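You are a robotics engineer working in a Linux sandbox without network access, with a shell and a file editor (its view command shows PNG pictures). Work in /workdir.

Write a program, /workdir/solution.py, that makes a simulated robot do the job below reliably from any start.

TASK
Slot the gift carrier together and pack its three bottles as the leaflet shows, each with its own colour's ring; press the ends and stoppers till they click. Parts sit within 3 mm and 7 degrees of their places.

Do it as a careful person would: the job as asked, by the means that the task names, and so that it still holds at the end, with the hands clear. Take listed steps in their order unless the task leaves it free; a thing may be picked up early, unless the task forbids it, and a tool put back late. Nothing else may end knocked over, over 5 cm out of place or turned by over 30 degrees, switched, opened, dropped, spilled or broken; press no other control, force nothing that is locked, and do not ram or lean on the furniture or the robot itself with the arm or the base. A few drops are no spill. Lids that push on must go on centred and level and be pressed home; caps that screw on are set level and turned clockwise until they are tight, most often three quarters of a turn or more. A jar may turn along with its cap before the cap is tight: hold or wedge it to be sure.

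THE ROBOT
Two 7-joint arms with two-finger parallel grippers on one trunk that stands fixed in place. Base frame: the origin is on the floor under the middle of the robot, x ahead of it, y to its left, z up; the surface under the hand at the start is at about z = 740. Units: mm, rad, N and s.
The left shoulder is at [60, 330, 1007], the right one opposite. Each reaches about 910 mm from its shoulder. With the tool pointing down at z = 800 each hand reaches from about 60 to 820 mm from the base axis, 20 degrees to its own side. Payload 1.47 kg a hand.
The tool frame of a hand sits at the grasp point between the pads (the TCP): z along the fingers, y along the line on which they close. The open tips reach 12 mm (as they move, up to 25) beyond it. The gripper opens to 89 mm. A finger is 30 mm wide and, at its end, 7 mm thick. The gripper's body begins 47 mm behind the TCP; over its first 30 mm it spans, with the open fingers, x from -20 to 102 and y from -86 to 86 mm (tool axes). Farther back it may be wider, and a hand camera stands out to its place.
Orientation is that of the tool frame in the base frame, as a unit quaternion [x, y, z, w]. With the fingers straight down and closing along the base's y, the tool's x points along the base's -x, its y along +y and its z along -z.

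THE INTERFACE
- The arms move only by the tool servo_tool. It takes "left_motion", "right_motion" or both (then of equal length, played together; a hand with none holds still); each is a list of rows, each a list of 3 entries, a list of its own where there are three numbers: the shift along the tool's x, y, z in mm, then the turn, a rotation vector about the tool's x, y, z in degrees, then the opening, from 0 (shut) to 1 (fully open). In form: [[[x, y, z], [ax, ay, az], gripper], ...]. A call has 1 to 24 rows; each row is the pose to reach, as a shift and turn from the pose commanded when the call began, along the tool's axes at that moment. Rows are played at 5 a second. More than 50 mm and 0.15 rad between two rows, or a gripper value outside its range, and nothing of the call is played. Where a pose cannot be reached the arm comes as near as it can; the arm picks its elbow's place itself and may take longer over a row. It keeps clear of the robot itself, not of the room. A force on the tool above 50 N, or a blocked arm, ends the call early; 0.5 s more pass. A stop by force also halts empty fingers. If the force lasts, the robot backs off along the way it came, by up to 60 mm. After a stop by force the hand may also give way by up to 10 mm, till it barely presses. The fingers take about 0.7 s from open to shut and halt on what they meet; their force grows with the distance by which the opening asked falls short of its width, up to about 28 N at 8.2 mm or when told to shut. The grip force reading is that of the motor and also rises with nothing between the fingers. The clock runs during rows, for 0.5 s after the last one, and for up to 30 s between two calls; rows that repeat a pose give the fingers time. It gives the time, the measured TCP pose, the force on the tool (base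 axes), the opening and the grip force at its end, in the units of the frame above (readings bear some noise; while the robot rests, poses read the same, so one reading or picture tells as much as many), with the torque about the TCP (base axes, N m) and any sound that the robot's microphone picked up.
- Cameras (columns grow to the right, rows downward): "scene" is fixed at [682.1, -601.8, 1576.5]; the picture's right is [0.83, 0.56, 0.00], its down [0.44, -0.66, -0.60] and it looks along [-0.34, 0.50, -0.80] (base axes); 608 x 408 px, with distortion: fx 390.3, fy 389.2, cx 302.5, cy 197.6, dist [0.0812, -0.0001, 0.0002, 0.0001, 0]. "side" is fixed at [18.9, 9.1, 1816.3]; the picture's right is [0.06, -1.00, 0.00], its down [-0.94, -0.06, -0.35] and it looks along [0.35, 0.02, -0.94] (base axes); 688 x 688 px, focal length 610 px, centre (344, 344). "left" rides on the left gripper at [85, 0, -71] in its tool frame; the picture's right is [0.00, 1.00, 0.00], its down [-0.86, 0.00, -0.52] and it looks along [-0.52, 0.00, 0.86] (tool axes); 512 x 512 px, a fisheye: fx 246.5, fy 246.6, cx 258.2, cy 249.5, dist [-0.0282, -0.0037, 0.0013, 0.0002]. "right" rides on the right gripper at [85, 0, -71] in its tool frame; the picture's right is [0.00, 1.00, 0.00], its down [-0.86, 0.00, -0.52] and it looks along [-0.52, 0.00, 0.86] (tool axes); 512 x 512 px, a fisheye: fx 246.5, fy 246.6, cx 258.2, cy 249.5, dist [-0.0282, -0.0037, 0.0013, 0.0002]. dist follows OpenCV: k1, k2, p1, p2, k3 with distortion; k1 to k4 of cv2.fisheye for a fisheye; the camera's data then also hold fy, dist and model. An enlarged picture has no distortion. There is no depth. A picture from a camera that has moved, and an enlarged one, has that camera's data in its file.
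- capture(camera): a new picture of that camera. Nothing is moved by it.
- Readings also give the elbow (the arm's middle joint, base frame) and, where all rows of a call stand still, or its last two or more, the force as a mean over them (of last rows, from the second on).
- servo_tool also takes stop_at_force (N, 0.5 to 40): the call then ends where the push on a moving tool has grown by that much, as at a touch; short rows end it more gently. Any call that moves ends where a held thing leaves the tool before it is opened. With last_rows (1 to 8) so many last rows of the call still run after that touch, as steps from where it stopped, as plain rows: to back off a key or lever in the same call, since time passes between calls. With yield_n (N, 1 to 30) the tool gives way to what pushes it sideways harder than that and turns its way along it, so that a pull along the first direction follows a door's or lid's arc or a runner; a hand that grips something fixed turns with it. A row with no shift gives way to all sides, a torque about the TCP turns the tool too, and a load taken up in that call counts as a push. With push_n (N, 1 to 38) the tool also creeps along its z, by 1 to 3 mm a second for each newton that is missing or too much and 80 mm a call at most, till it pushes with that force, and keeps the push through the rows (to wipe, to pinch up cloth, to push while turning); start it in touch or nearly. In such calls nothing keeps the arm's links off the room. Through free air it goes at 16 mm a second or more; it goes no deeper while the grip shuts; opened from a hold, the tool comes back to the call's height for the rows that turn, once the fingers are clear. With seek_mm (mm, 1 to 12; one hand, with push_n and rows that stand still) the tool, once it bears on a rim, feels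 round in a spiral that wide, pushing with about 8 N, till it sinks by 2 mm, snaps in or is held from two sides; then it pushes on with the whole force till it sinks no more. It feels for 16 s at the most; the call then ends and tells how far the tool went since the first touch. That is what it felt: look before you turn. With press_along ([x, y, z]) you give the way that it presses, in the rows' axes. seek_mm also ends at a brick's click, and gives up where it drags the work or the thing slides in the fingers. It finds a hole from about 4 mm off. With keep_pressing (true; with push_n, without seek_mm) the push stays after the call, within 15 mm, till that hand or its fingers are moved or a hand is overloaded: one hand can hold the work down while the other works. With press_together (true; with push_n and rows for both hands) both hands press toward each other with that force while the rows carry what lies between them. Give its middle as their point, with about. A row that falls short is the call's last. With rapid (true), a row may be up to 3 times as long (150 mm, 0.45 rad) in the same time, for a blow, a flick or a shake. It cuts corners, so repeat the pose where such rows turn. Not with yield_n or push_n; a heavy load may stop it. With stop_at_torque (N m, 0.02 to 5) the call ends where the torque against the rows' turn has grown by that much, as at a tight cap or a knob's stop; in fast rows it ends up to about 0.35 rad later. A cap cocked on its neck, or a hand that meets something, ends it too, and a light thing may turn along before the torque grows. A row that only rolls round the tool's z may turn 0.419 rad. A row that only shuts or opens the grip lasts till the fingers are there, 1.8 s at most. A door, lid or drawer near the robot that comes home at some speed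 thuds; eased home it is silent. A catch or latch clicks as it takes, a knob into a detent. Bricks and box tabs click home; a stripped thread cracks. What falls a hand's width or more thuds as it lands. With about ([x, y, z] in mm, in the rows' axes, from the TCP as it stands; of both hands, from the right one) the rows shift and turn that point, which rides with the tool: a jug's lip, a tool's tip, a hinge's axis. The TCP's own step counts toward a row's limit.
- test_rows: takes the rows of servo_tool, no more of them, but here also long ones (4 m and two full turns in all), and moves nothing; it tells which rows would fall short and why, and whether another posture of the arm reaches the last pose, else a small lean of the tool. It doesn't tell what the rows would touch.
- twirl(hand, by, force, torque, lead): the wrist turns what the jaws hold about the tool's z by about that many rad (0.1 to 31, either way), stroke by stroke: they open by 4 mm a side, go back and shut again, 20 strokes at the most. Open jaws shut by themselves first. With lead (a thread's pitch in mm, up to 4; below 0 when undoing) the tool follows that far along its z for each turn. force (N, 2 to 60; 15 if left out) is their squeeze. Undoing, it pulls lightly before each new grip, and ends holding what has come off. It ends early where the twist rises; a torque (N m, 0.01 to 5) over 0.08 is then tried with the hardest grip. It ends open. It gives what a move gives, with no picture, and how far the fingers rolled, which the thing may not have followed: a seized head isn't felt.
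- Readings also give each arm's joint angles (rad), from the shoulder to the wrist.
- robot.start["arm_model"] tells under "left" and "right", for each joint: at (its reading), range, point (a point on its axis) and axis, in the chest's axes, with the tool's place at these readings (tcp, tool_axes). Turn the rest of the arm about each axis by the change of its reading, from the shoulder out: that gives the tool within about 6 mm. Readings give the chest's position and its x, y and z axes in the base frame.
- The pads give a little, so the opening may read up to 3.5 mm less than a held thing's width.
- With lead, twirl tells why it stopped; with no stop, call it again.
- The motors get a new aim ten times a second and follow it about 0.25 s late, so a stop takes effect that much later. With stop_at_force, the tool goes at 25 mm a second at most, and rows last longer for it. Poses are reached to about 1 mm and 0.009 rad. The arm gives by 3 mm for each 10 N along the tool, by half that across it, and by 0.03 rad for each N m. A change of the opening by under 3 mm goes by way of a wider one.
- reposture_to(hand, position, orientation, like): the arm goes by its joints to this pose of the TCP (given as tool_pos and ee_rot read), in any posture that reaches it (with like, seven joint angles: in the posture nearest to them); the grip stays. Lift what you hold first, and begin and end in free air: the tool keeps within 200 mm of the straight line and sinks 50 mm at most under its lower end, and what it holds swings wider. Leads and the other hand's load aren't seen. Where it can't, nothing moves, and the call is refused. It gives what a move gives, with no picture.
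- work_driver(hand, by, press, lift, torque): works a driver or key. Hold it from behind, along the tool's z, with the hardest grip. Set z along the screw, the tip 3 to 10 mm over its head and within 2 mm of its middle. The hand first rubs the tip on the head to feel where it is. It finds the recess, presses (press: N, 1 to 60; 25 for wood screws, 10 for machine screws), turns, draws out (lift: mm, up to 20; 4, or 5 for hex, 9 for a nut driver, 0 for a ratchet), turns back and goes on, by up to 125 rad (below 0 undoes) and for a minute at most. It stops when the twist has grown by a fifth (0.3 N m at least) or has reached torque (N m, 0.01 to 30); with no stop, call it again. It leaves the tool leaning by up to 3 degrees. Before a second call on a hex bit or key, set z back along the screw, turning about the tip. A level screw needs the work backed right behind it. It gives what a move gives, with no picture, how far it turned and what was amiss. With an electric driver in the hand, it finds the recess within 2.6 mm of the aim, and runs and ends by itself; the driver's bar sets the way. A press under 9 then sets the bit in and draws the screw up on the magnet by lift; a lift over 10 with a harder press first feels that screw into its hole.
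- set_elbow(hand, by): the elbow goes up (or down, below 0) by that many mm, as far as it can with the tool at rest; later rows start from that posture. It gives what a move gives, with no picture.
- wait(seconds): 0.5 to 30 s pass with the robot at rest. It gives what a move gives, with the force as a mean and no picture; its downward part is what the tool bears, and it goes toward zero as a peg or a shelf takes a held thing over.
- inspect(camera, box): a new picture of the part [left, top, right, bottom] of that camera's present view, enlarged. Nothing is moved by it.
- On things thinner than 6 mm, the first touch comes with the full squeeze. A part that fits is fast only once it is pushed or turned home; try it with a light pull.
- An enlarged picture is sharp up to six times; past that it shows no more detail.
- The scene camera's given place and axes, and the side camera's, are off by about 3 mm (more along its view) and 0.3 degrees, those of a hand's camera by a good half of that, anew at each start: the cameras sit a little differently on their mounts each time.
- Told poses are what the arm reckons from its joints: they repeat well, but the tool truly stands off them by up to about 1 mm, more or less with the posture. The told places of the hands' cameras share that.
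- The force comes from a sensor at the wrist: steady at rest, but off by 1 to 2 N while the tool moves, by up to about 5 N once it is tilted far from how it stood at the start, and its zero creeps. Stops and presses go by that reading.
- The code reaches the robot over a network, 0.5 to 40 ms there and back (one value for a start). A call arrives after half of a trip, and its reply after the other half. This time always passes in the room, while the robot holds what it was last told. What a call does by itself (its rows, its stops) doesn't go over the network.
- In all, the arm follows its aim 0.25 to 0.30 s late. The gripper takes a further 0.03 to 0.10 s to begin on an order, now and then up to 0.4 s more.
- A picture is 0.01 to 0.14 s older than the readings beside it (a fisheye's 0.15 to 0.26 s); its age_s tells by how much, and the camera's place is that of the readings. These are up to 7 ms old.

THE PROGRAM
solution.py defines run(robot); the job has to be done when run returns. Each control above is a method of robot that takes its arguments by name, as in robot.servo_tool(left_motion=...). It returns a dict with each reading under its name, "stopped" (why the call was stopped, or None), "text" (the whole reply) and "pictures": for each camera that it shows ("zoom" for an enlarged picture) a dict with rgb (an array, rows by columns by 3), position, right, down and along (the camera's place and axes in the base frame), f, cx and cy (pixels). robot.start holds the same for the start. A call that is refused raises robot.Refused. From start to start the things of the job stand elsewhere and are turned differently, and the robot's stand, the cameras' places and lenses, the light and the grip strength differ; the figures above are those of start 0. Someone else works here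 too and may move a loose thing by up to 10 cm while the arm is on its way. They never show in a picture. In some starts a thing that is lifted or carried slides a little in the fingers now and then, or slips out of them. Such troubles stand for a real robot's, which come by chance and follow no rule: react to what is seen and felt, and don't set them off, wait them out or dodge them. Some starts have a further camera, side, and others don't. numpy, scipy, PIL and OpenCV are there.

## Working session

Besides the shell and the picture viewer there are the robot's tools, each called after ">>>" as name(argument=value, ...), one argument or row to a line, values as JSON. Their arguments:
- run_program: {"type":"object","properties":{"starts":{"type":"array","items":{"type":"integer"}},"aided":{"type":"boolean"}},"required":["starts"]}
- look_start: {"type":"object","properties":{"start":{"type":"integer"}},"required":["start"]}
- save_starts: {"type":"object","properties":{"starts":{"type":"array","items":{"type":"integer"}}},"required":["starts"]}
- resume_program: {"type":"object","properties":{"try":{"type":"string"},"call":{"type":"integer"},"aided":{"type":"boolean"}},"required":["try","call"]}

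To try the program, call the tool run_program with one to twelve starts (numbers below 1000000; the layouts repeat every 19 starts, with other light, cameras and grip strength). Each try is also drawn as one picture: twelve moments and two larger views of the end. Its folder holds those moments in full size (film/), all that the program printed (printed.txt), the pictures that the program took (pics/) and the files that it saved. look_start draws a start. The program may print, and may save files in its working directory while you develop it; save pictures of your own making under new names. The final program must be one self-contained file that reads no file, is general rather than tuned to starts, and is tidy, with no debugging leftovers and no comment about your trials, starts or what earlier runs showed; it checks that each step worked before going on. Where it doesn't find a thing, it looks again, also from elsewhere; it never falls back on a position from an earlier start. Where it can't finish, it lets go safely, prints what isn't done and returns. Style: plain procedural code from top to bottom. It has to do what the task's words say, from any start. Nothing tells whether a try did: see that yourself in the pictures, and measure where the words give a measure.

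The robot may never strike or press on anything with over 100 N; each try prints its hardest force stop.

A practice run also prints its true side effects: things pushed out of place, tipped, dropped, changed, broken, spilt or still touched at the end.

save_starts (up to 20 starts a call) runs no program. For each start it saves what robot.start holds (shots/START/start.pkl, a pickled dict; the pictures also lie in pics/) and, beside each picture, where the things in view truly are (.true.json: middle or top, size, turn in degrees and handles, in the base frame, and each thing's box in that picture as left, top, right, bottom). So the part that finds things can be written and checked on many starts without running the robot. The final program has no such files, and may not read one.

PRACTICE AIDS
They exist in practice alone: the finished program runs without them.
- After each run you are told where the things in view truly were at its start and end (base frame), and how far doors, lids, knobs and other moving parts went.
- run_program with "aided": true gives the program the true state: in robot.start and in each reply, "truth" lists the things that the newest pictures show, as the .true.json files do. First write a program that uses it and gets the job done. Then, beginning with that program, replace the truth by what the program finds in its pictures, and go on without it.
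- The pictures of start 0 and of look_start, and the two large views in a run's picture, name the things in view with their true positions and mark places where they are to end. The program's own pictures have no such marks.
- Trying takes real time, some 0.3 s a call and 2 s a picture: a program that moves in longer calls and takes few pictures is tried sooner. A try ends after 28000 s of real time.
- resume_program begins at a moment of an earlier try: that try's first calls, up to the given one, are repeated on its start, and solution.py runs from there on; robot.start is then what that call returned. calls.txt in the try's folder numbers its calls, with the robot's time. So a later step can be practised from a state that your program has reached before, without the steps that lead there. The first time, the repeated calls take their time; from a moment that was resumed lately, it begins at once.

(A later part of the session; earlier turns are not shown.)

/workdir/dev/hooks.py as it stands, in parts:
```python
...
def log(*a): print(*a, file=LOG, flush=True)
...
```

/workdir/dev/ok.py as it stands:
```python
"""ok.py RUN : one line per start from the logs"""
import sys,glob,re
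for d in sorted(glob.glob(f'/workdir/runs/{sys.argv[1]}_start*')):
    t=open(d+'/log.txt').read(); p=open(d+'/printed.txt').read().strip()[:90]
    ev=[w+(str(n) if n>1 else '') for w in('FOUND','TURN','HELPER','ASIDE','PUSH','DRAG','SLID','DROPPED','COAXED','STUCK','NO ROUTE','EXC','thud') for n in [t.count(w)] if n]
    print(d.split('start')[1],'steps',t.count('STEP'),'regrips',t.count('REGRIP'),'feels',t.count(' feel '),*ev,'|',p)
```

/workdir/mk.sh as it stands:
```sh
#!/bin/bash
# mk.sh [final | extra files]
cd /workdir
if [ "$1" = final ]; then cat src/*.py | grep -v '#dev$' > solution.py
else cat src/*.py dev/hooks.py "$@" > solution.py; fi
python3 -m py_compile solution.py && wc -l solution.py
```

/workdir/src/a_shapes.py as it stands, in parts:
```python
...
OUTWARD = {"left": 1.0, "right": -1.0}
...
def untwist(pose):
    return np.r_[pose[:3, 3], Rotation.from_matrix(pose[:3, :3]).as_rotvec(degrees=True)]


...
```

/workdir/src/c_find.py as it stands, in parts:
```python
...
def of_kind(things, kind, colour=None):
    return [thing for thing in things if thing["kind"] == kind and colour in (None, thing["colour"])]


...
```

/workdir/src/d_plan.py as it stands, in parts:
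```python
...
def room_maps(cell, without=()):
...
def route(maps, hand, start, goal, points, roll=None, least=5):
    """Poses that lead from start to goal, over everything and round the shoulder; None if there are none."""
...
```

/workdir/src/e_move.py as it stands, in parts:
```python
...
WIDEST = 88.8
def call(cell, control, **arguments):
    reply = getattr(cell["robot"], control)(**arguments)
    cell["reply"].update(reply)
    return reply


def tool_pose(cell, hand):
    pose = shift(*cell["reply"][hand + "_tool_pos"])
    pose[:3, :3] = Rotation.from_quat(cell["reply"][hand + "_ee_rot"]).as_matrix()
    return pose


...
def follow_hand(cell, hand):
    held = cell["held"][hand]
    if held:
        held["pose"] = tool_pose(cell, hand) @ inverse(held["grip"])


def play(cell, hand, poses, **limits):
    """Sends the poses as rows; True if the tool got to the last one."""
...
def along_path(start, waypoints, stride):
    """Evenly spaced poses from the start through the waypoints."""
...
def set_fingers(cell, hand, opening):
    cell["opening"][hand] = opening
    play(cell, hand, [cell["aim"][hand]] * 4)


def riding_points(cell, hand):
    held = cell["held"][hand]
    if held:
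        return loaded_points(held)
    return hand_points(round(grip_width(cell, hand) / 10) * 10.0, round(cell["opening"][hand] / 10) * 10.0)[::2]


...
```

>>> run_program(
  starts=[155,145,140,153,121,114],
  aided=true,
)

```text
start 155: the program ran to its end; ended at 917 s after 514 calls; force stops 0; side effects: none; picture: runs/039_start155/film.png
truly, at the start (base frame, mm): carrier floor middle [590.0, 76.0, 748.0], turned -92.0 degrees; carrier side middle [480.0, 369.0, 771.0], turned -92.0 degrees; carrier divider middle [678.0, 368.0, 772.0], turned -92.0 degrees; handle peg middle [484.0, 164.0, 757.0], turned -7.0 degrees; carrier side middle [525.0, 368.0, 771.0], turned -92.0 degrees; carrier divider middle [677.0, 322.0, 772.0], turned -92.0 degrees; handle peg middle [869.0, 332.0, 757.0], turned -171.0 degrees; handle bar middle [575.0, 164.0, 762.0], turned -100.0 degrees; red gift bottle middle [808.0, -212.0, 815.0], turned 94.0 degrees; red neck ring middle [500.0, -278.0, 752.0], turned -53.0 degrees; yellow gift bottle middle [706.0, 4.0, 815.0], turned -21.0 degrees; yellow neck ring middle [725.0, 168.0, 746.0], turned 27.0 degrees; blue gift bottle middle [696.0, 82.0, 815.0], turned -89.0 degrees; blue neck ring middle [595.0, -209.0, 752.0], turned -84.0 degrees; carrier end middle [680.0, 464.0, 853.0], turned -92.0 degrees; carrier end middle [679.0, 416.0, 853.0], turned -92.0 degrees
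truly, at the end (base frame, mm): carrier floor middle [590.0, 76.0, 748.0], turned -91.0 degrees; carrier side middle [621.0, 75.0, 789.0], turned 89.0 degrees; carrier divider middle [591.0, 107.0, 800.0], turned -91.0 degrees; handle peg middle [593.0, 182.0, 943.0], turned 30.0 degrees; carrier side middle [559.0, 77.0, 789.0], turned 88.0 degrees; carrier divider middle [589.0, 44.0, 800.0], turned -91.0 degrees; handle peg middle [587.0, -31.0, 943.0], turned 148.0 degrees; handle bar middle [590.0, 76.0, 938.0], turned -92.0 degrees; red gift bottle middle [592.0, 138.0, 831.0], turned 168.0 degrees; red neck ring middle [592.0, 137.0, 870.0], turned -42.0 degrees; yellow gift bottle middle [591.0, 75.0, 831.0], turned -71.0 degrees; yellow neck ring middle [590.0, 76.0, 870.0], turned -76.0 degrees; blue gift bottle middle [589.0, 13.0, 831.0], turned -154.0 degrees; blue neck ring middle [588.0, 13.0, 870.0], turned -13.0 degrees; carrier end middle [588.0, -18.0, 852.0], turned -91.0 degrees; carrier end middle [592.0, 171.0, 852.0], turned -91.0 degrees

start 145: the program ran to its end; ended at 832 s after 486 calls; force stops 0; side effects: none; picture: runs/039_start145/film.png
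truly, at the start (base frame, mm): carrier floor middle [410.0, -111.0, 748.0], turned 139.0 degrees; carrier side middle [375.0, 191.0, 771.0], turned -83.0 degrees; carrier divider middle [571.0, 220.0, 772.0], turned -83.0 degrees; handle peg middle [520.0, 135.0, 763.0], turned -52.0 degrees; carrier side middle [420.0, 197.0, 771.0], turned -83.0 degrees; carrier divider middle [577.0, 175.0, 772.0], turned -83.0 degrees; handle peg middle [490.0, 105.0, 763.0], turned -81.0 degrees; handle bar middle [423.0, -4.0, 746.0], turned 166.0 degrees; red gift bottle middle [580.0, -385.0, 821.0], turned -90.0 degrees; red neck ring middle [425.0, -587.0, 746.0], turned 118.0 degrees; yellow gift bottle middle [580.0, -465.0, 821.0], turned -90.0 degrees; yellow neck ring middle [757.0, -473.0, 746.0], turned -32.0 degrees; blue gift bottle middle [580.0, -305.0, 821.0], turned -90.0 degrees; blue neck ring middle [508.0, -367.0, 752.0], turned 90.0 degrees; carrier end middle [559.0, 315.0, 853.0], turned -83.0 degrees; carrier end middle [565.0, 268.0, 853.0], turned -83.0 degrees
truly, at the end (base frame, mm): carrier floor middle [413.0, -113.0, 748.0], turned 139.0 degrees; carrier side middle [434.0, -90.0, 789.0], turned -41.0 degrees; carrier divider middle [390.0, -93.0, 800.0], turned 139.0 degrees; handle peg middle [493.0, -183.0, 943.0], turned -144.0 degrees; carrier side middle [393.0, -137.0, 789.0], turned -41.0 degrees; carrier divider middle [437.0, -134.0, 800.0], turned 139.0 degrees; handle peg middle [333.0, -43.0, 943.0], turned -1.0 degrees; handle bar middle [413.0, -113.0, 938.0], turned 139.0 degrees; red gift bottle middle [366.0, -73.0, 831.0], turned 49.0 degrees; red neck ring middle [367.0, -74.0, 870.0], turned -114.0 degrees; yellow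 gift bottle middle [415.0, -114.0, 831.0], turned -99.0 degrees; yellow neck ring middle [414.0, -114.0, 870.0], turned -26.0 degrees; blue gift bottle middle [461.0, -154.0, 831.0], turned -131.0 degrees; blue neck ring middle [459.0, -154.0, 870.0], turned 94.0 degrees; carrier end middle [484.0, -176.0, 852.0], turned 139.0 degrees; carrier end middle [342.0, -51.0, 852.0], turned 138.0 degrees

start 140: the program ran to its end; ended at 970 s after 549 calls; force stops 0; side effects: none; picture: runs/039_start140/film.png
truly, at the start (base frame, mm): carrier floor middle [627.0, 15.0, 748.0], turned -90.0 degrees; carrier side middle [472.0, 317.0, 771.0], turned -97.0 degrees; carrier divider middle [669.0, 296.0, 772.0], turned -97.0 degrees; handle peg middle [601.0, -127.0, 757.0], turned -133.0 degrees; carrier side middle [517.0, 311.0, 771.0], turned -97.0 degrees; carrier divider middle [663.0, 250.0, 772.0], turned -97.0 degrees; handle peg middle [718.0, 5.0, 757.0], turned -23.0 degrees; handle bar middle [608.0, 77.0, 762.0], turned -3.0 degrees; red gift bottle middle [518.0, -14.0, 815.0], turned 116.0 degrees; red neck ring middle [566.0, -462.0, 746.0], turned -105.0 degrees; yellow gift bottle middle [680.0, -365.0, 821.0], turned -90.0 degrees; yellow neck ring middle [728.0, -444.0, 746.0], turned 179.0 degrees; blue gift bottle middle [664.0, -245.0, 821.0], turned 42.0 degrees; blue neck ring middle [467.0, -108.0, 746.0], turned 121.0 degrees; carrier end middle [681.0, 391.0, 853.0], turned -97.0 degrees; carrier end middle [675.0, 343.0, 853.0], turned -97.0 degrees
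truly, at the end (base frame, mm): carrier floor middle [569.0, 15.0, 748.0], turned -90.0 degrees; carrier side middle [601.0, 14.0, 789.0], turned 90.0 degrees; carrier divider middle [569.0, -17.0, 800.0], turned -90.0 degrees; handle peg middle [568.0, -91.0, 943.0], turned -135.0 degrees; carrier side middle [538.0, 15.0, 789.0], turned 89.0 degrees; carrier divider middle [570.0, 45.0, 800.0], turned -90.0 degrees; handle peg middle [570.0, 122.0, 943.0], turned 70.0 degrees; handle bar middle [569.0, 15.0, 938.0], turned -91.0 degrees; red gift bottle middle [571.0, 75.0, 831.0], turned 175.0 degrees; red neck ring middle [569.0, 76.0, 870.0], turned 58.0 degrees; yellow gift bottle middle [570.0, 15.0, 831.0], turned -16.0 degrees; yellow neck ring middle [570.0, 15.0, 870.0], turned -33.0 degrees; blue gift bottle middle [569.0, -48.0, 831.0], turned -64.0 degrees; blue neck ring middle [570.0, -49.0, 870.0], turned 126.0 degrees; carrier end middle [569.0, -80.0, 852.0], turned -90.0 degrees; carrier end middle [570.0, 109.0, 852.0], turned -90.0 degrees

start 153: the program ran to its end; ended at 918 s after 552 calls; force stops 0; side effects: none; picture: runs/039_start153/film.png
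truly, at the start (base frame, mm): carrier floor middle [548.0, 107.0, 748.0], turned -86.0 degrees; carrier side middle [427.0, 395.0, 771.0], turned -90.0 degrees; carrier divider middle [625.0, 399.0, 772.0], turned -90.0 degrees; handle peg middle [381.0, 391.0, 757.0], turned -132.0 degrees; carrier side middle [472.0, 395.0, 771.0], turned -90.0 degrees; carrier divider middle [625.0, 353.0, 772.0], turned -90.0 degrees; handle peg middle [747.0, 342.0, 757.0], turned 79.0 degrees; handle bar middle [504.0, 174.0, 762.0], turned -18.0 degrees; red gift bottle middle [669.0, 0.0, 815.0], turned -24.0 degrees; red neck ring middle [528.0, -182.0, 752.0], turned -149.0 degrees; yellow gift bottle middle [624.0, -233.0, 821.0], turned 68.0 degrees; yellow neck ring middle [507.0, -84.0, 752.0], turned -179.0 degrees; blue gift bottle middle [613.0, -114.0, 821.0], turned -180.0 degrees; blue neck ring middle [597.0, -386.0, 746.0], turned -40.0 degrees; carrier end middle [625.0, 495.0, 853.0], turned -90.0 degrees; carrier end middle [625.0, 447.0, 853.0], turned -90.0 degrees
truly, at the end (base frame, mm): carrier floor middle [548.0, 107.0, 748.0], turned -86.0 degrees; carrier side middle [579.0, 109.0, 789.0], turned 94.0 degrees; carrier divider middle [550.0, 76.0, 800.0], turned -86.0 degrees; handle peg middle [540.0, 213.0, 943.0], turned -76.0 degrees; carrier side middle [517.0, 105.0, 789.0], turned 94.0 degrees; carrier divider middle [546.0, 138.0, 800.0], turned -86.0 degrees; handle peg middle [555.0, 0.0, 943.0], turned -5.0 degrees; handle bar middle [548.0, 107.0, 938.0], turned 94.0 degrees; red gift bottle middle [545.0, 169.0, 831.0], turned 115.0 degrees; red neck ring middle [544.0, 167.0, 870.0], turned -24.0 degrees; yellow gift bottle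 middle [548.0, 108.0, 831.0], turned 132.0 degrees; yellow neck ring middle [549.0, 108.0, 870.0], turned -144.0 degrees; blue gift bottle middle [553.0, 44.0, 831.0], turned 139.0 degrees; blue neck ring middle [554.0, 44.0, 870.0], turned 11.0 degrees; carrier end middle [554.0, 12.0, 852.0], turned -86.0 degrees; carrier end middle [541.0, 201.0, 852.0], turned -86.0 degrees

start 121: the program ran to its end; ended at 1044 s after 587 calls; force stops 0; side effects: none; picture: runs/039_start121/film.png
truly, at the start (base frame, mm): carrier floor middle [627.0, 15.0, 748.0], turned -90.0 degrees; carrier side middle [472.0, 317.0, 771.0], turned -97.0 degrees; carrier divider middle [669.0, 296.0, 772.0], turned -97.0 degrees; handle peg middle [601.0, -127.0, 757.0], turned -133.0 degrees; carrier side middle [517.0, 311.0, 771.0], turned -97.0 degrees; carrier divider middle [663.0, 250.0, 772.0], turned -97.0 degrees; handle peg middle [718.0, 5.0, 757.0], turned -23.0 degrees; handle bar middle [608.0, 77.0, 762.0], turned -3.0 degrees; red gift bottle middle [518.0, -14.0, 815.0], turned 116.0 degrees; red neck ring middle [566.0, -462.0, 746.0], turned -105.0 degrees; yellow gift bottle middle [680.0, -365.0, 821.0], turned -90.0 degrees; yellow neck ring middle [728.0, -444.0, 746.0], turned 179.0 degrees; blue gift bottle middle [664.0, -245.0, 821.0], turned 42.0 degrees; blue neck ring middle [467.0, -108.0, 746.0], turned 121.0 degrees; carrier end middle [681.0, 391.0, 853.0], turned -97.0 degrees; carrier end middle [675.0, 343.0, 853.0], turned -97.0 degrees
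truly, at the end (base frame, mm): carrier floor middle [570.0, 15.0, 748.0], turned -90.0 degrees; carrier side middle [601.0, 15.0, 789.0], turned 90.0 degrees; carrier divider middle [570.0, -15.0, 800.0], turned -90.0 degrees; handle peg middle [570.0, -91.0, 943.0], turned -136.0 degrees; carrier side middle [539.0, 15.0, 789.0], turned 90.0 degrees; carrier divider middle [570.0, 47.0, 800.0], turned -90.0 degrees; handle peg middle [569.0, 122.0, 943.0], turned 70.0 degrees; handle bar middle [570.0, 16.0, 938.0], turned -90.0 degrees; red gift bottle middle [570.0, 77.0, 831.0], turned 176.0 degrees; red neck ring middle [570.0, 76.0, 870.0], turned 59.0 degrees; yellow gift bottle middle [571.0, 16.0, 831.0], turned -15.0 degrees; yellow neck ring middle [572.0, 16.0, 870.0], turned -3.0 degrees; blue gift bottle middle [569.0, -46.0, 831.0], turned -63.0 degrees; blue neck ring middle [569.0, -46.0, 870.0], turned -44.0 degrees; carrier end middle [570.0, -79.0, 852.0], turned -90.0 degrees; carrier end middle [569.0, 110.0, 852.0], turned -90.0 degrees

start 114: the program ran to its end; ended at 857 s after 504 calls; force stops 0; side effects: none; picture: runs/039_start114/film.png
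truly, at the start (base frame, mm): carrier floor middle [338.0, 83.0, 748.0], turned -81.0 degrees; carrier side middle [279.0, 368.0, 771.0], turned -92.0 degrees; carrier divider middle [477.0, 366.0, 772.0], turned -92.0 degrees; handle peg middle [528.0, 80.0, 757.0], turned 109.0 degrees; carrier side middle [324.0, 366.0, 771.0], turned -92.0 degrees; carrier divider middle [476.0, 320.0, 772.0], turned -92.0 degrees; handle peg middle [230.0, 145.0, 757.0], turned 160.0 degrees; handle bar middle [365.0, 64.0, 762.0], turned 56.0 degrees; red gift bottle middle [383.0, -297.0, 821.0], turned -130.0 degrees; red neck ring middle [381.0, -430.0, 746.0], turned -171.0 degrees; yellow gift bottle middle [480.0, -315.0, 821.0], turned -90.0 degrees; yellow neck ring middle [385.0, -155.0, 752.0], turned -90.0 degrees; blue gift bottle middle [480.0, -155.0, 821.0], turned -90.0 degrees; blue neck ring middle [602.0, -311.0, 746.0], turned 39.0 degrees; carrier end middle [480.0, 462.0, 853.0], turned -92.0 degrees; carrier end middle [479.0, 414.0, 853.0], turned -92.0 degrees
truly, at the end (base frame, mm): carrier floor middle [338.0, 82.0, 748.0], turned -81.0 degrees; carrier side middle [369.0, 87.0, 789.0], turned -81.0 degrees; carrier divider middle [334.0, 112.0, 800.0], turned -81.0 degrees; handle peg middle [321.0, 186.0, 943.0], turned -156.0 degrees; carrier side middle [308.0, 77.0, 789.0], turned 99.0 degrees; carrier divider middle [344.0, 51.0, 800.0], turned -81.0 degrees; handle peg middle [354.0, -23.0, 943.0], turned -123.0 degrees; handle bar middle [338.0, 82.0, 938.0], turned -81.0 degrees; red gift bottle middle [330.0, 142.0, 831.0], turned -106.0 degrees; red neck ring middle [330.0, 140.0, 870.0], turned 20.0 degrees; yellow gift bottle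 middle [339.0, 83.0, 831.0], turned -6.0 degrees; yellow neck ring middle [339.0, 83.0, 870.0], turned -127.0 degrees; blue gift bottle middle [349.0, 20.0, 831.0], turned -111.0 degrees; blue neck ring middle [349.0, 19.0, 870.0], turned 139.0 degrees; carrier end middle [353.0, -12.0, 852.0], turned -81.0 degrees; carrier end middle [324.0, 175.0, 852.0], turned -81.0 degrees
```

```bash
cd /workdir && python3 dev/ok.py 039; for s in 155 145 140 153 121 114; do echo == $s; grep -h "SLID\|LIFTED\|DRAG\|FOUND" runs/039_start$s/log.txt | cut -c1-220; done
```

```text
114 steps 18 regrips 2 feels 26 ASIDE SLID2 | 
121 steps 20 regrips 2 feels 35 FOUND ASIDE2 PUSH SLID2 NO ROUTE | 
140 steps 20 regrips 2 feels 22 FOUND2 ASIDE2 PUSH SLID2 | 
145 steps 20 regrips 2 feels 23 FOUND2 SLID2 COAXED | 
153 steps 19 regrips 2 feels 28 FOUND ASIDE SLID2 | 
155 steps 19 regrips 2 feels 24 FOUND ASIDE2 SLID2 | 
== 155
   SLID 0.5
   SLID 0.1
FOUND bottle ['(808.8,-210.7,739.9)err [ 0.8  1.3 -0.1]'] truth [([808.0, -212.0, 815.0], 94.0, 0)]
== 145
   SLID 0.3
   SLID -0.2
LIFTED bottle err [-1.3  1.3 27.3] 22.5
FOUND bottle ['(580.5,-384.8,744.5)err [-0.5  1.2 -1.5]'] truth [([581.0, -386.0, 821.0], -90.0, 0)]
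LIFTED bottle err [ 0.5  0.8 11.2] 28.1
FOUND stopper ['(436.6,-562.9,740.1)'] truth []
== 140
   SLID 2.5
   SLID -0.9
FOUND divider ['(654.7,251.5,746.4,173.5)err [-0.3  0.5  0.4]'] truth [([669.0, 296.0, 772.0], -97.0, 0), ([655.0, 251.0, 772.0], -97.0, 0)]
LIFTED bottle err [ 0.2  2.  28. ] 22.5
FOUND bottle ['(679.9,-365.8,746.0)err [-0.1  0.3  0. ]'] truth [([680.0, -366.0, 821.0], -90.0, 0)]
== 153
   SLID 0.2
   SLID -0.2
FOUND divider ['(623.6,275.8,746.0,-0.8)err [1.6 0.8 0. ]'] truth [([625.0, 399.0, 772.0], -90.0, 0), ([622.0, 275.0, 772.0], -91.0, 0)]
== 121
   SLID -0.6
   SLID -1.0
FOUND bar ['(525.5,488.8,740.8,178.1,L2.0)err [1.5 0.6 0.8]'] truth [([524.0, 488.0, 746.0], -2.0, 0)]
== 114
   SLID -0.5
   SLID -0.5
LIFTED divider err [-0.4 -0.  23.4] tilt 1 23.1
```

```bash
cd /workdir && cat > dev/x6.py <<'EOF'
# forced drops in the real flow (first six steps only)
_bring = bring_and_fit; _steps = carrier_steps; DROPS = {}
def carrier_steps(): return _steps()[:NSTEPS]
def bring_and_fit(cell, hand, plan, seat, gate):
    n = NSTEPS - len(cell['steps']); thing = cell['held'][hand]
    rng = np.random.default_rng(int(abs(cell['robot'].start['left_tool_pos'][0]) * 10) + n)
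    if n in WHICH and n not in DROPS:
        DROPS[n] = 1
        goal = of_kind(cell["things"], "floor")[0]["pose"] @ gate @ thing["grip"]
        maps = room_maps(cell); roll = OUTWARD[hand] * np.degrees(cell["reply"][hand + "_joint angles"][6])
        poses = route(maps, hand, cell["aim"][hand], goal, riding_points(cell, hand), roll)
        if poses:
            P = along_path(cell["aim"][hand], poses[:1], 35.0) + along_path(poses[0], poses[1:], 40.0)
            k = max(2, int(rng.uniform(0.15, 1.0) * len(P)))
            P = P[:k]
            if len(P) > 3: play(cell, hand, P[:-3])
            rows = P[-3:] + P[-1:] * 2
            back = inverse(cell["aim"][hand]); w = (thing["width"] + 8) / WIDEST
            R = [[six[:3].tolist(), six[3:].tolist(), 0.0 if i < 1 else w] for i, six in enumerate(untwist(back @ p) for p in rows)]
            r = call(cell, "servo_tool", **{hand + "_motion": R}); cell["aim"][hand] = tool_pose(cell, hand); follow_hand(cell, hand)
            set_fingers(cell, hand, 30.0); set_fingers(cell, hand, 0.0)
            log('DROPPED', thing["kind"], k, tool_pose(cell, hand)[:3, 3].round(0))
            return False
    return _bring(cell, hand, plan, seat, gate)
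NSTEPS = 6; WHICH = [2, 4, 5]
EOF
./mk.sh dev/x6.py
```

```text
2426 solution.py
```

>>> run_program(
  starts=[1,2,3,7,11,13,19,23,25],
  aided=true,
)

```text
start 1: the program ran to its end; ended at 1194 s after 486 calls; force stops 2, the hardest at 71 N; side effects: carrier stopper0 on the floor; carrier stopper2 is still touched; picture: runs/040_start1/film.png
truly, at the start (base frame, mm): carrier floor middle [548.0, 107.0, 748.0], turned -86.0 degrees; carrier side middle [427.0, 395.0, 771.0], turned -90.0 degrees; carrier divider middle [625.0, 399.0, 772.0], turned -90.0 degrees; handle peg middle [381.0, 391.0, 757.0], turned -133.0 degrees; carrier side middle [472.0, 395.0, 771.0], turned -90.0 degrees; carrier divider middle [625.0, 353.0, 772.0], turned -90.0 degrees; handle peg middle [748.0, 341.0, 757.0], turned 79.0 degrees; handle bar middle [504.0, 174.0, 762.0], turned -18.0 degrees; red gift bottle middle [669.0, 0.0, 815.0], turned -24.0 degrees; red neck ring middle [528.0, -182.0, 752.0], turned -149.0 degrees; yellow gift bottle middle [624.0, -233.0, 821.0], turned 68.0 degrees; yellow neck ring middle [507.0, -84.0, 752.0], turned -179.0 degrees; blue gift bottle middle [613.0, -114.0, 821.0], turned -180.0 degrees; blue neck ring middle [597.0, -386.0, 746.0], turned -40.0 degrees; carrier end middle [625.0, 495.0, 853.0], turned -90.0 degrees; carrier end middle [625.0, 447.0, 853.0], turned -90.0 degrees
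truly, at the end (base frame, mm): carrier floor middle [483.0, -154.0, 748.0], turned -5.0 degrees; carrier side middle [508.0, -245.0, 782.0], turned 146.0 degrees; carrier divider middle [521.0, 254.0, 750.0], turned -91.0 degrees; handle peg middle [381.0, 391.0, 757.0], turned -133.0 degrees; carrier side middle [485.0, -124.0, 789.0], turned -5.0 degrees; carrier divider middle [360.0, 256.0, 743.0], turned -162.0 degrees; handle peg middle [748.0, 341.0, 757.0], turned 79.0 degrees; handle bar middle [468.0, -481.0, 746.0], turned -33.0 degrees; red gift bottle middle [669.0, 0.0, 815.0], turned -24.0 degrees; red neck ring middle [609.0, -339.0, 752.0], turned -130.0 degrees; yellow gift bottle middle [718.0, -358.0, 821.0], turned 87.0 degrees; yellow neck ring middle [560.0, -256.0, 752.0], turned -161.0 degrees; blue gift bottle middle [668.0, -249.0, 821.0], turned -161.0 degrees; blue neck ring middle [642.0, -495.0, 746.0], turned -83.0 degrees; carrier end middle [577.0, -162.0, 852.0], turned -5.0 degrees; carrier end middle [388.0, -146.0, 852.0], turned -5.0 degrees
Not done: divider, divider

start 2: the program ran to its end; ended at 558 s after 255 calls; force stops 0; side effects: none; picture: runs/040_start2/film.png
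truly, at the start (base frame, mm): carrier floor middle [530.0, 31.0, 748.0], turned -89.0 degrees; carrier side middle [427.0, 295.0, 771.0], turned -90.0 degrees; carrier divider middle [625.0, 299.0, 772.0], turned -90.0 degrees; handle peg middle [363.0, 325.0, 757.0], turned 59.0 degrees; carrier side middle [472.0, 295.0, 771.0], turned -90.0 degrees; carrier divider middle [625.0, 253.0, 772.0], turned -90.0 degrees; handle peg middle [374.0, 236.0, 757.0], turned -75.0 degrees; handle bar middle [431.0, 19.0, 746.0], turned 78.0 degrees; red gift bottle middle [757.0, -314.0, 815.0], turned -55.0 degrees; red neck ring middle [493.0, -376.0, 752.0], turned 29.0 degrees; yellow gift bottle middle [625.0, -286.0, 821.0], turned -32.0 degrees; yellow neck ring middle [646.0, -376.0, 752.0], turned -131.0 degrees; blue gift bottle middle [639.0, 49.0, 815.0], turned 71.0 degrees; blue neck ring middle [619.0, -200.0, 752.0], turned -80.0 degrees; carrier end middle [625.0, 395.0, 853.0], turned -90.0 degrees; carrier end middle [625.0, 347.0, 853.0], turned -90.0 degrees
truly, at the end (base frame, mm): carrier floor middle [530.0, 30.0, 748.0], turned -88.0 degrees; carrier side middle [499.0, 30.0, 789.0], turned -88.0 degrees; carrier divider middle [528.0, 65.0, 759.0], turned -160.0 degrees; handle peg middle [363.0, 325.0, 757.0], turned 59.0 degrees; carrier side middle [561.0, 31.0, 789.0], turned -88.0 degrees; carrier divider middle [529.0, 62.0, 800.0], turned 92.0 degrees; handle peg middle [374.0, 236.0, 757.0], turned -75.0 degrees; handle bar middle [431.0, 19.0, 746.0], turned 78.0 degrees; red gift bottle middle [757.0, -314.0, 815.0], turned -55.0 degrees; red neck ring middle [493.0, -376.0, 752.0], turned 29.0 degrees; yellow gift bottle middle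 [625.0, -286.0, 821.0], turned -32.0 degrees; yellow neck ring middle [646.0, -376.0, 752.0], turned -131.0 degrees; blue gift bottle middle [639.0, 49.0, 815.0], turned 71.0 degrees; blue neck ring middle [619.0, -200.0, 752.0], turned -80.0 degrees; carrier end middle [532.0, -64.0, 852.0], turned -89.0 degrees; carrier end middle [527.0, 125.0, 852.0], turned -88.0 degrees
Not done: divider

start 3: the program ran to its end; ended at 798 s after 378 calls; force stops 0; side effects: none; picture: runs/040_start3/film.png
truly, at the start (base frame, mm): carrier floor middle [590.0, 76.0, 748.0], turned -92.0 degrees; carrier side middle [480.0, 369.0, 771.0], turned -92.0 degrees; carrier divider middle [678.0, 368.0, 772.0], turned -92.0 degrees; handle peg middle [484.0, 164.0, 757.0], turned -7.0 degrees; carrier side middle [525.0, 368.0, 771.0], turned -92.0 degrees; carrier divider middle [677.0, 322.0, 772.0], turned -92.0 degrees; handle peg middle [869.0, 332.0, 757.0], turned -171.0 degrees; handle bar middle [575.0, 164.0, 762.0], turned -100.0 degrees; red gift bottle middle [808.0, -212.0, 815.0], turned 94.0 degrees; red neck ring middle [500.0, -278.0, 752.0], turned -53.0 degrees; yellow gift bottle middle [706.0, 4.0, 815.0], turned -21.0 degrees; yellow neck ring middle [725.0, 168.0, 746.0], turned 27.0 degrees; blue gift bottle middle [696.0, 82.0, 815.0], turned -89.0 degrees; blue neck ring middle [595.0, -209.0, 752.0], turned -84.0 degrees; carrier end middle [681.0, 464.0, 853.0], turned -92.0 degrees; carrier end middle [679.0, 416.0, 853.0], turned -92.0 degrees
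truly, at the end (base frame, mm): carrier floor middle [590.0, 76.0, 748.0], turned -91.0 degrees; carrier side middle [559.0, 77.0, 789.0], turned 89.0 degrees; carrier divider middle [590.0, 108.0, 800.0], turned -91.0 degrees; handle peg middle [434.0, 139.0, 746.0], turned 170.0 degrees; carrier side middle [621.0, 76.0, 789.0], turned 89.0 degrees; carrier divider middle [657.0, 213.0, 749.0], turned 88.0 degrees; handle peg middle [869.0, 332.0, 757.0], turned -171.0 degrees; handle bar middle [544.0, -411.0, 746.0], turned -175.0 degrees; red gift bottle middle [808.0, -212.0, 815.0], turned 94.0 degrees; red neck ring middle [500.0, -278.0, 752.0], turned -53.0 degrees; yellow gift bottle middle [706.0, 4.0, 815.0], turned -21.0 degrees; yellow neck ring middle [725.0, 168.0, 746.0], turned 27.0 degrees; blue gift bottle middle [672.0, -202.0, 821.0], turned -94.0 degrees; blue neck ring middle [595.0, -209.0, 752.0], turned -84.0 degrees; carrier end middle [587.0, -18.0, 852.0], turned -91.0 degrees; carrier end middle [592.0, 171.0, 852.0], turned -91.0 degrees
Not done: divider

start 7: the program ran to its end; ended at 749 s after 372 calls; force stops 1, the hardest at 50 N; side effects: none; picture: runs/040_start7/film.png
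truly, at the start (base frame, mm): carrier floor middle [627.0, 15.0, 748.0], turned -90.0 degrees; carrier side middle [472.0, 317.0, 771.0], turned -97.0 degrees; carrier divider middle [669.0, 296.0, 772.0], turned -97.0 degrees; handle peg middle [601.0, -127.0, 757.0], turned -133.0 degrees; carrier side middle [517.0, 311.0, 771.0], turned -97.0 degrees; carrier divider middle [663.0, 250.0, 772.0], turned -97.0 degrees; handle peg middle [718.0, 5.0, 757.0], turned -23.0 degrees; handle bar middle [608.0, 77.0, 762.0], turned -3.0 degrees; red gift bottle middle [518.0, -14.0, 815.0], turned 116.0 degrees; red neck ring middle [566.0, -462.0, 746.0], turned -105.0 degrees; yellow gift bottle middle [680.0, -365.0, 821.0], turned -90.0 degrees; yellow neck ring middle [728.0, -444.0, 746.0], turned 179.0 degrees; blue gift bottle middle [664.0, -245.0, 821.0], turned 42.0 degrees; blue neck ring middle [467.0, -108.0, 746.0], turned 121.0 degrees; carrier end middle [681.0, 391.0, 853.0], turned -97.0 degrees; carrier end middle [675.0, 343.0, 853.0], turned -97.0 degrees
truly, at the end (base frame, mm): carrier floor middle [568.0, 14.0, 748.0], turned -90.0 degrees; carrier side middle [538.0, 14.0, 789.0], turned 90.0 degrees; carrier divider middle [569.0, -18.0, 800.0], turned 90.0 degrees; handle peg middle [601.0, -127.0, 757.0], turned -133.0 degrees; carrier side middle [600.0, 14.0, 789.0], turned -90.0 degrees; carrier divider middle [569.0, 45.0, 800.0], turned -90.0 degrees; handle peg middle [718.0, 5.0, 757.0], turned -23.0 degrees; handle bar middle [464.0, 43.0, 746.0], turned -109.0 degrees; red gift bottle middle [577.0, -258.0, 821.0], turned 95.0 degrees; red neck ring middle [566.0, -462.0, 746.0], turned -105.0 degrees; yellow gift bottle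 middle [680.0, -365.0, 821.0], turned -90.0 degrees; yellow neck ring middle [728.0, -444.0, 746.0], turned 179.0 degrees; blue gift bottle middle [664.0, -245.0, 821.0], turned 42.0 degrees; blue neck ring middle [467.0, -108.0, 746.0], turned 121.0 degrees; carrier end middle [568.0, -81.0, 852.0], turned -90.0 degrees; carrier end middle [568.0, 108.0, 852.0], turned -90.0 degrees

start 11: the program ran to its end; ended at 858 s after 397 calls; force stops 0; side effects: none; picture: runs/040_start11/film.png
truly, at the start (base frame, mm): carrier floor middle [444.0, 64.0, 748.0], turned -90.0 degrees; carrier side middle [322.0, 348.0, 771.0], turned -92.0 degrees; carrier divider middle [520.0, 345.0, 772.0], turned -92.0 degrees; handle peg middle [707.0, 307.0, 757.0], turned 105.0 degrees; carrier side middle [367.0, 347.0, 771.0], turned -92.0 degrees; carrier divider middle [518.0, 299.0, 772.0], turned -92.0 degrees; handle peg middle [307.0, 60.0, 757.0], turned 31.0 degrees; handle bar middle [422.0, 344.0, 762.0], turned -92.0 degrees; red gift bottle middle [451.0, -152.0, 821.0], turned 58.0 degrees; red neck ring middle [433.0, -449.0, 746.0], turned 68.0 degrees; yellow gift bottle middle [530.0, -315.0, 821.0], turned -90.0 degrees; yellow neck ring middle [572.0, 109.0, 746.0], turned -116.0 degrees; blue gift bottle middle [319.0, -32.0, 815.0], turned -166.0 degrees; blue neck ring middle [341.0, -434.0, 746.0], turned 93.0 degrees; carrier end middle [523.0, 441.0, 853.0], turned -92.0 degrees; carrier end middle [522.0, 393.0, 853.0], turned -92.0 degrees
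truly, at the end (base frame, mm): carrier floor middle [445.0, 64.0, 748.0], turned -91.0 degrees; carrier side middle [414.0, 64.0, 789.0], turned -91.0 degrees; carrier divider middle [444.0, 45.0, 759.0], turned -176.0 degrees; handle peg middle [707.0, 307.0, 757.0], turned 105.0 degrees; carrier side middle [476.0, 64.0, 789.0], turned -91.0 degrees; carrier divider middle [445.0, 95.0, 800.0], turned -90.0 degrees; handle peg middle [307.0, 60.0, 757.0], turned 31.0 degrees; handle bar middle [418.0, 348.0, 762.0], turned -91.0 degrees; red gift bottle middle [451.0, -152.0, 821.0], turned 58.0 degrees; red neck ring middle [433.0, -449.0, 746.0], turned 68.0 degrees; yellow gift bottle middle [530.0, -315.0, 821.0], turned -90.0 degrees; yellow neck ring middle [572.0, 109.0, 746.0], turned -116.0 degrees; blue gift bottle middle [319.0, -32.0, 815.0], turned -166.0 degrees; blue neck ring middle [341.0, -434.0, 746.0], turned 93.0 degrees; carrier end middle [444.0, -30.0, 852.0], turned -90.0 degrees; carrier end middle [445.0, 159.0, 852.0], turned -90.0 degrees
Not done: divider

start 13: the program ran to its end; ended at 510 s after 272 calls; force stops 0; side effects: none; picture: runs/040_start13/film.png
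truly, at the start (base frame, mm): carrier floor middle [384.0, 53.0, 748.0], turned 33.0 degrees; carrier side middle [327.0, 295.0, 771.0], turned -90.0 degrees; carrier divider middle [525.0, 299.0, 772.0], turned -90.0 degrees; handle peg middle [624.0, 364.0, 757.0], turned -21.0 degrees; carrier side middle [372.0, 295.0, 771.0], turned -90.0 degrees; carrier divider middle [525.0, 253.0, 772.0], turned -90.0 degrees; handle peg middle [422.0, 340.0, 763.0], turned 22.0 degrees; handle bar middle [448.0, 438.0, 746.0], turned -179.0 degrees; red gift bottle middle [435.0, -99.0, 815.0], turned -66.0 degrees; red neck ring middle [667.0, -362.0, 746.0], turned 53.0 degrees; yellow gift bottle middle [569.0, -493.0, 815.0], turned 37.0 degrees; yellow neck ring middle [572.0, -19.0, 746.0], turned 54.0 degrees; blue gift bottle middle [530.0, -205.0, 821.0], turned -90.0 degrees; blue neck ring middle [475.0, -306.0, 752.0], turned -172.0 degrees; carrier end middle [525.0, 395.0, 853.0], turned -90.0 degrees; carrier end middle [525.0, 347.0, 853.0], turned -90.0 degrees
truly, at the end (base frame, mm): carrier floor middle [383.0, 53.0, 748.0], turned 33.0 degrees; carrier side middle [367.0, 79.0, 789.0], turned -147.0 degrees; carrier divider middle [410.0, 70.0, 800.0], turned -147.0 degrees; handle peg middle [624.0, 364.0, 757.0], turned -21.0 degrees; carrier side middle [400.0, 27.0, 789.0], turned 33.0 degrees; carrier divider middle [358.0, 36.0, 800.0], turned -147.0 degrees; handle peg middle [422.0, 340.0, 763.0], turned 21.0 degrees; handle bar middle [448.0, 438.0, 746.0], turned -179.0 degrees; red gift bottle middle [435.0, -99.0, 815.0], turned -66.0 degrees; red neck ring middle [667.0, -362.0, 746.0], turned 53.0 degrees; yellow gift bottle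 middle [569.0, -493.0, 815.0], turned 37.0 degrees; yellow neck ring middle [572.0, -19.0, 746.0], turned 54.0 degrees; blue gift bottle middle [530.0, -205.0, 821.0], turned -90.0 degrees; blue neck ring middle [475.0, -306.0, 752.0], turned -172.0 degrees; carrier end middle [304.0, 2.0, 852.0], turned -147.0 degrees; carrier end middle [463.0, 104.0, 852.0], turned -147.0 degrees

start 19: the program ran to its end; ended at 560 s after 296 calls; force stops 0; side effects: none; picture: runs/040_start19/film.png
truly, at the start (base frame, mm): carrier floor middle [338.0, 82.0, 748.0], turned -81.0 degrees; carrier side middle [279.0, 368.0, 771.0], turned -92.0 degrees; carrier divider middle [477.0, 365.0, 772.0], turned -92.0 degrees; handle peg middle [528.0, 80.0, 757.0], turned 109.0 degrees; carrier side middle [324.0, 366.0, 771.0], turned -92.0 degrees; carrier divider middle [476.0, 320.0, 772.0], turned -92.0 degrees; handle peg middle [230.0, 145.0, 757.0], turned 160.0 degrees; handle bar middle [365.0, 64.0, 762.0], turned 56.0 degrees; red gift bottle middle [383.0, -297.0, 821.0], turned -130.0 degrees; red neck ring middle [381.0, -430.0, 746.0], turned -171.0 degrees; yellow gift bottle middle [480.0, -315.0, 821.0], turned -90.0 degrees; yellow neck ring middle [385.0, -155.0, 752.0], turned -90.0 degrees; blue gift bottle middle [480.0, -155.0, 821.0], turned -90.0 degrees; blue neck ring middle [601.0, -311.0, 746.0], turned 39.0 degrees; carrier end middle [480.0, 461.0, 853.0], turned -92.0 degrees; carrier end middle [479.0, 413.0, 853.0], turned -92.0 degrees
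truly, at the end (base frame, mm): carrier floor middle [338.0, 81.0, 748.0], turned -81.0 degrees; carrier side middle [308.0, 76.0, 789.0], turned -81.0 degrees; carrier divider middle [333.0, 112.0, 800.0], turned -80.0 degrees; handle peg middle [528.0, 80.0, 757.0], turned 109.0 degrees; carrier side middle [369.0, 86.0, 789.0], turned -81.0 degrees; carrier divider middle [343.0, 50.0, 800.0], turned -80.0 degrees; handle peg middle [230.0, 145.0, 757.0], turned 160.0 degrees; handle bar middle [590.0, -92.0, 746.0], turned 96.0 degrees; red gift bottle middle [383.0, -297.0, 821.0], turned -130.0 degrees; red neck ring middle [381.0, -430.0, 746.0], turned -171.0 degrees; yellow gift bottle middle [480.0, -315.0, 821.0], turned -90.0 degrees; yellow neck ring middle [385.0, -155.0, 752.0], turned -90.0 degrees; blue gift bottle middle [480.0, -155.0, 821.0], turned -90.0 degrees; blue neck ring middle [601.0, -311.0, 746.0], turned 39.0 degrees; carrier end middle [354.0, -12.0, 852.0], turned -81.0 degrees; carrier end middle [323.0, 174.0, 852.0], turned -80.0 degrees

start 23: the program ran to its end; ended at 1066 s after 457 calls; force stops 0; side effects: none; picture: runs/040_start23/film.png
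truly, at the start (base frame, mm): carrier floor middle [438.0, 67.0, 748.0], turned -91.0 degrees; carrier side middle [327.0, 345.0, 771.0], turned -90.0 degrees; carrier divider middle [525.0, 349.0, 772.0], turned -90.0 degrees; handle peg middle [273.0, 451.0, 757.0], turned 22.0 degrees; carrier side middle [372.0, 345.0, 771.0], turned -90.0 degrees; carrier divider middle [525.0, 303.0, 772.0], turned -90.0 degrees; handle peg middle [338.0, 152.0, 757.0], turned -95.0 degrees; handle bar middle [372.0, 191.0, 746.0], turned -179.0 degrees; red gift bottle middle [323.0, 80.0, 815.0], turned -57.0 degrees; red neck ring middle [303.0, -2.0, 746.0], turned 8.0 degrees; yellow gift bottle middle [513.0, -221.0, 821.0], turned 164.0 degrees; yellow neck ring middle [340.0, -434.0, 746.0], turned -27.0 degrees; blue gift bottle middle [412.0, -210.0, 821.0], turned 180.0 degrees; blue neck ring middle [581.0, -45.0, 746.0], turned 105.0 degrees; carrier end middle [525.0, 445.0, 853.0], turned -90.0 degrees; carrier end middle [525.0, 397.0, 853.0], turned -90.0 degrees
truly, at the end (base frame, mm): carrier floor middle [438.0, 68.0, 748.0], turned -91.0 degrees; carrier side middle [407.0, 68.0, 789.0], turned 89.0 degrees; carrier divider middle [429.0, 27.0, 822.0], turned 110.0 degrees; handle peg middle [273.0, 451.0, 757.0], turned 22.0 degrees; carrier side middle [469.0, 67.0, 789.0], turned 89.0 degrees; carrier divider middle [439.0, 98.0, 800.0], turned -91.0 degrees; handle peg middle [338.0, 152.0, 757.0], turned -95.0 degrees; handle bar middle [372.0, 191.0, 746.0], turned -180.0 degrees; red gift bottle middle [323.0, 80.0, 815.0], turned -57.0 degrees; red neck ring middle [303.0, -2.0, 746.0], turned 8.0 degrees; yellow gift bottle middle [513.0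, -221.0, 821.0], turned 164.0 degrees; yellow neck ring middle [340.0, -434.0, 746.0], turned -27.0 degrees; blue gift bottle middle [412.0, -210.0, 821.0], turned 180.0 degrees; blue neck ring middle [581.0, -45.0, 746.0], turned 105.0 degrees; carrier end middle [436.0, -27.0, 852.0], turned -91.0 degrees; carrier end middle [440.0, 162.0, 852.0], turned -91.0 degrees
Not done: divider

start 25: the program ran to its end; ended at 333 s after 150 calls; force stops 0; side effects: none; picture: runs/040_start25/film.png
truly, at the start (base frame, mm): carrier floor middle [595.0, -95.0, 748.0], turned -90.0 degrees; carrier side middle [477.0, 195.0, 771.0], turned -90.0 degrees; carrier divider middle [675.0, 199.0, 772.0], turned -90.0 degrees; handle peg middle [717.0, -129.0, 757.0], turned -73.0 degrees; carrier side middle [522.0, 195.0, 771.0], turned -90.0 degrees; carrier divider middle [675.0, 153.0, 772.0], turned -90.0 degrees; handle peg middle [440.0, -83.0, 757.0], turned 124.0 degrees; handle bar middle [516.0, -52.0, 746.0], turned 73.0 degrees; red gift bottle middle [571.0, -328.0, 821.0], turned -98.0 degrees; red neck ring middle [559.0, -564.0, 746.0], turned 75.0 degrees; yellow gift bottle middle [680.0, -465.0, 821.0], turned -90.0 degrees; yellow neck ring middle [706.0, -213.0, 746.0], turned 150.0 degrees; blue gift bottle middle [680.0, -305.0, 821.0], turned -90.0 degrees; blue neck ring middle [463.0, -203.0, 746.0], turned 62.0 degrees; carrier end middle [675.0, 295.0, 853.0], turned -90.0 degrees; carrier end middle [675.0, 247.0, 853.0], turned -90.0 degrees
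truly, at the end (base frame, mm): carrier floor middle [595.0, -95.0, 748.0], turned -90.0 degrees; carrier side middle [564.0, -95.0, 789.0], turned -90.0 degrees; carrier divider middle [673.0, 198.0, 772.0], turned -90.0 degrees; handle peg middle [717.0, -129.0, 757.0], turned -73.0 degrees; carrier side middle [507.0, 196.0, 760.0], turned -90.0 degrees; carrier divider middle [673.0, 153.0, 772.0], turned -90.0 degrees; handle peg middle [440.0, -83.0, 757.0], turned 124.0 degrees; handle bar middle [516.0, -52.0, 746.0], turned 73.0 degrees; red gift bottle middle [571.0, -328.0, 821.0], turned -98.0 degrees; red neck ring middle [559.0, -564.0, 746.0], turned 75.0 degrees; yellow gift bottle middle [680.0, -465.0, 821.0], turned -90.0 degrees; yellow neck ring middle [706.0, -213.0, 746.0], turned 150.0 degrees; blue gift bottle middle [680.0, -305.0, 821.0], turned -90.0 degrees; blue neck ring middle [463.0, -203.0, 746.0], turned 62.0 degrees; carrier end middle [595.0, -1.0, 852.0], turned -90.0 degrees; carrier end middle [595.0, -190.0, 852.0], turned -90.0 degrees
Not done: side, divider, divider
```

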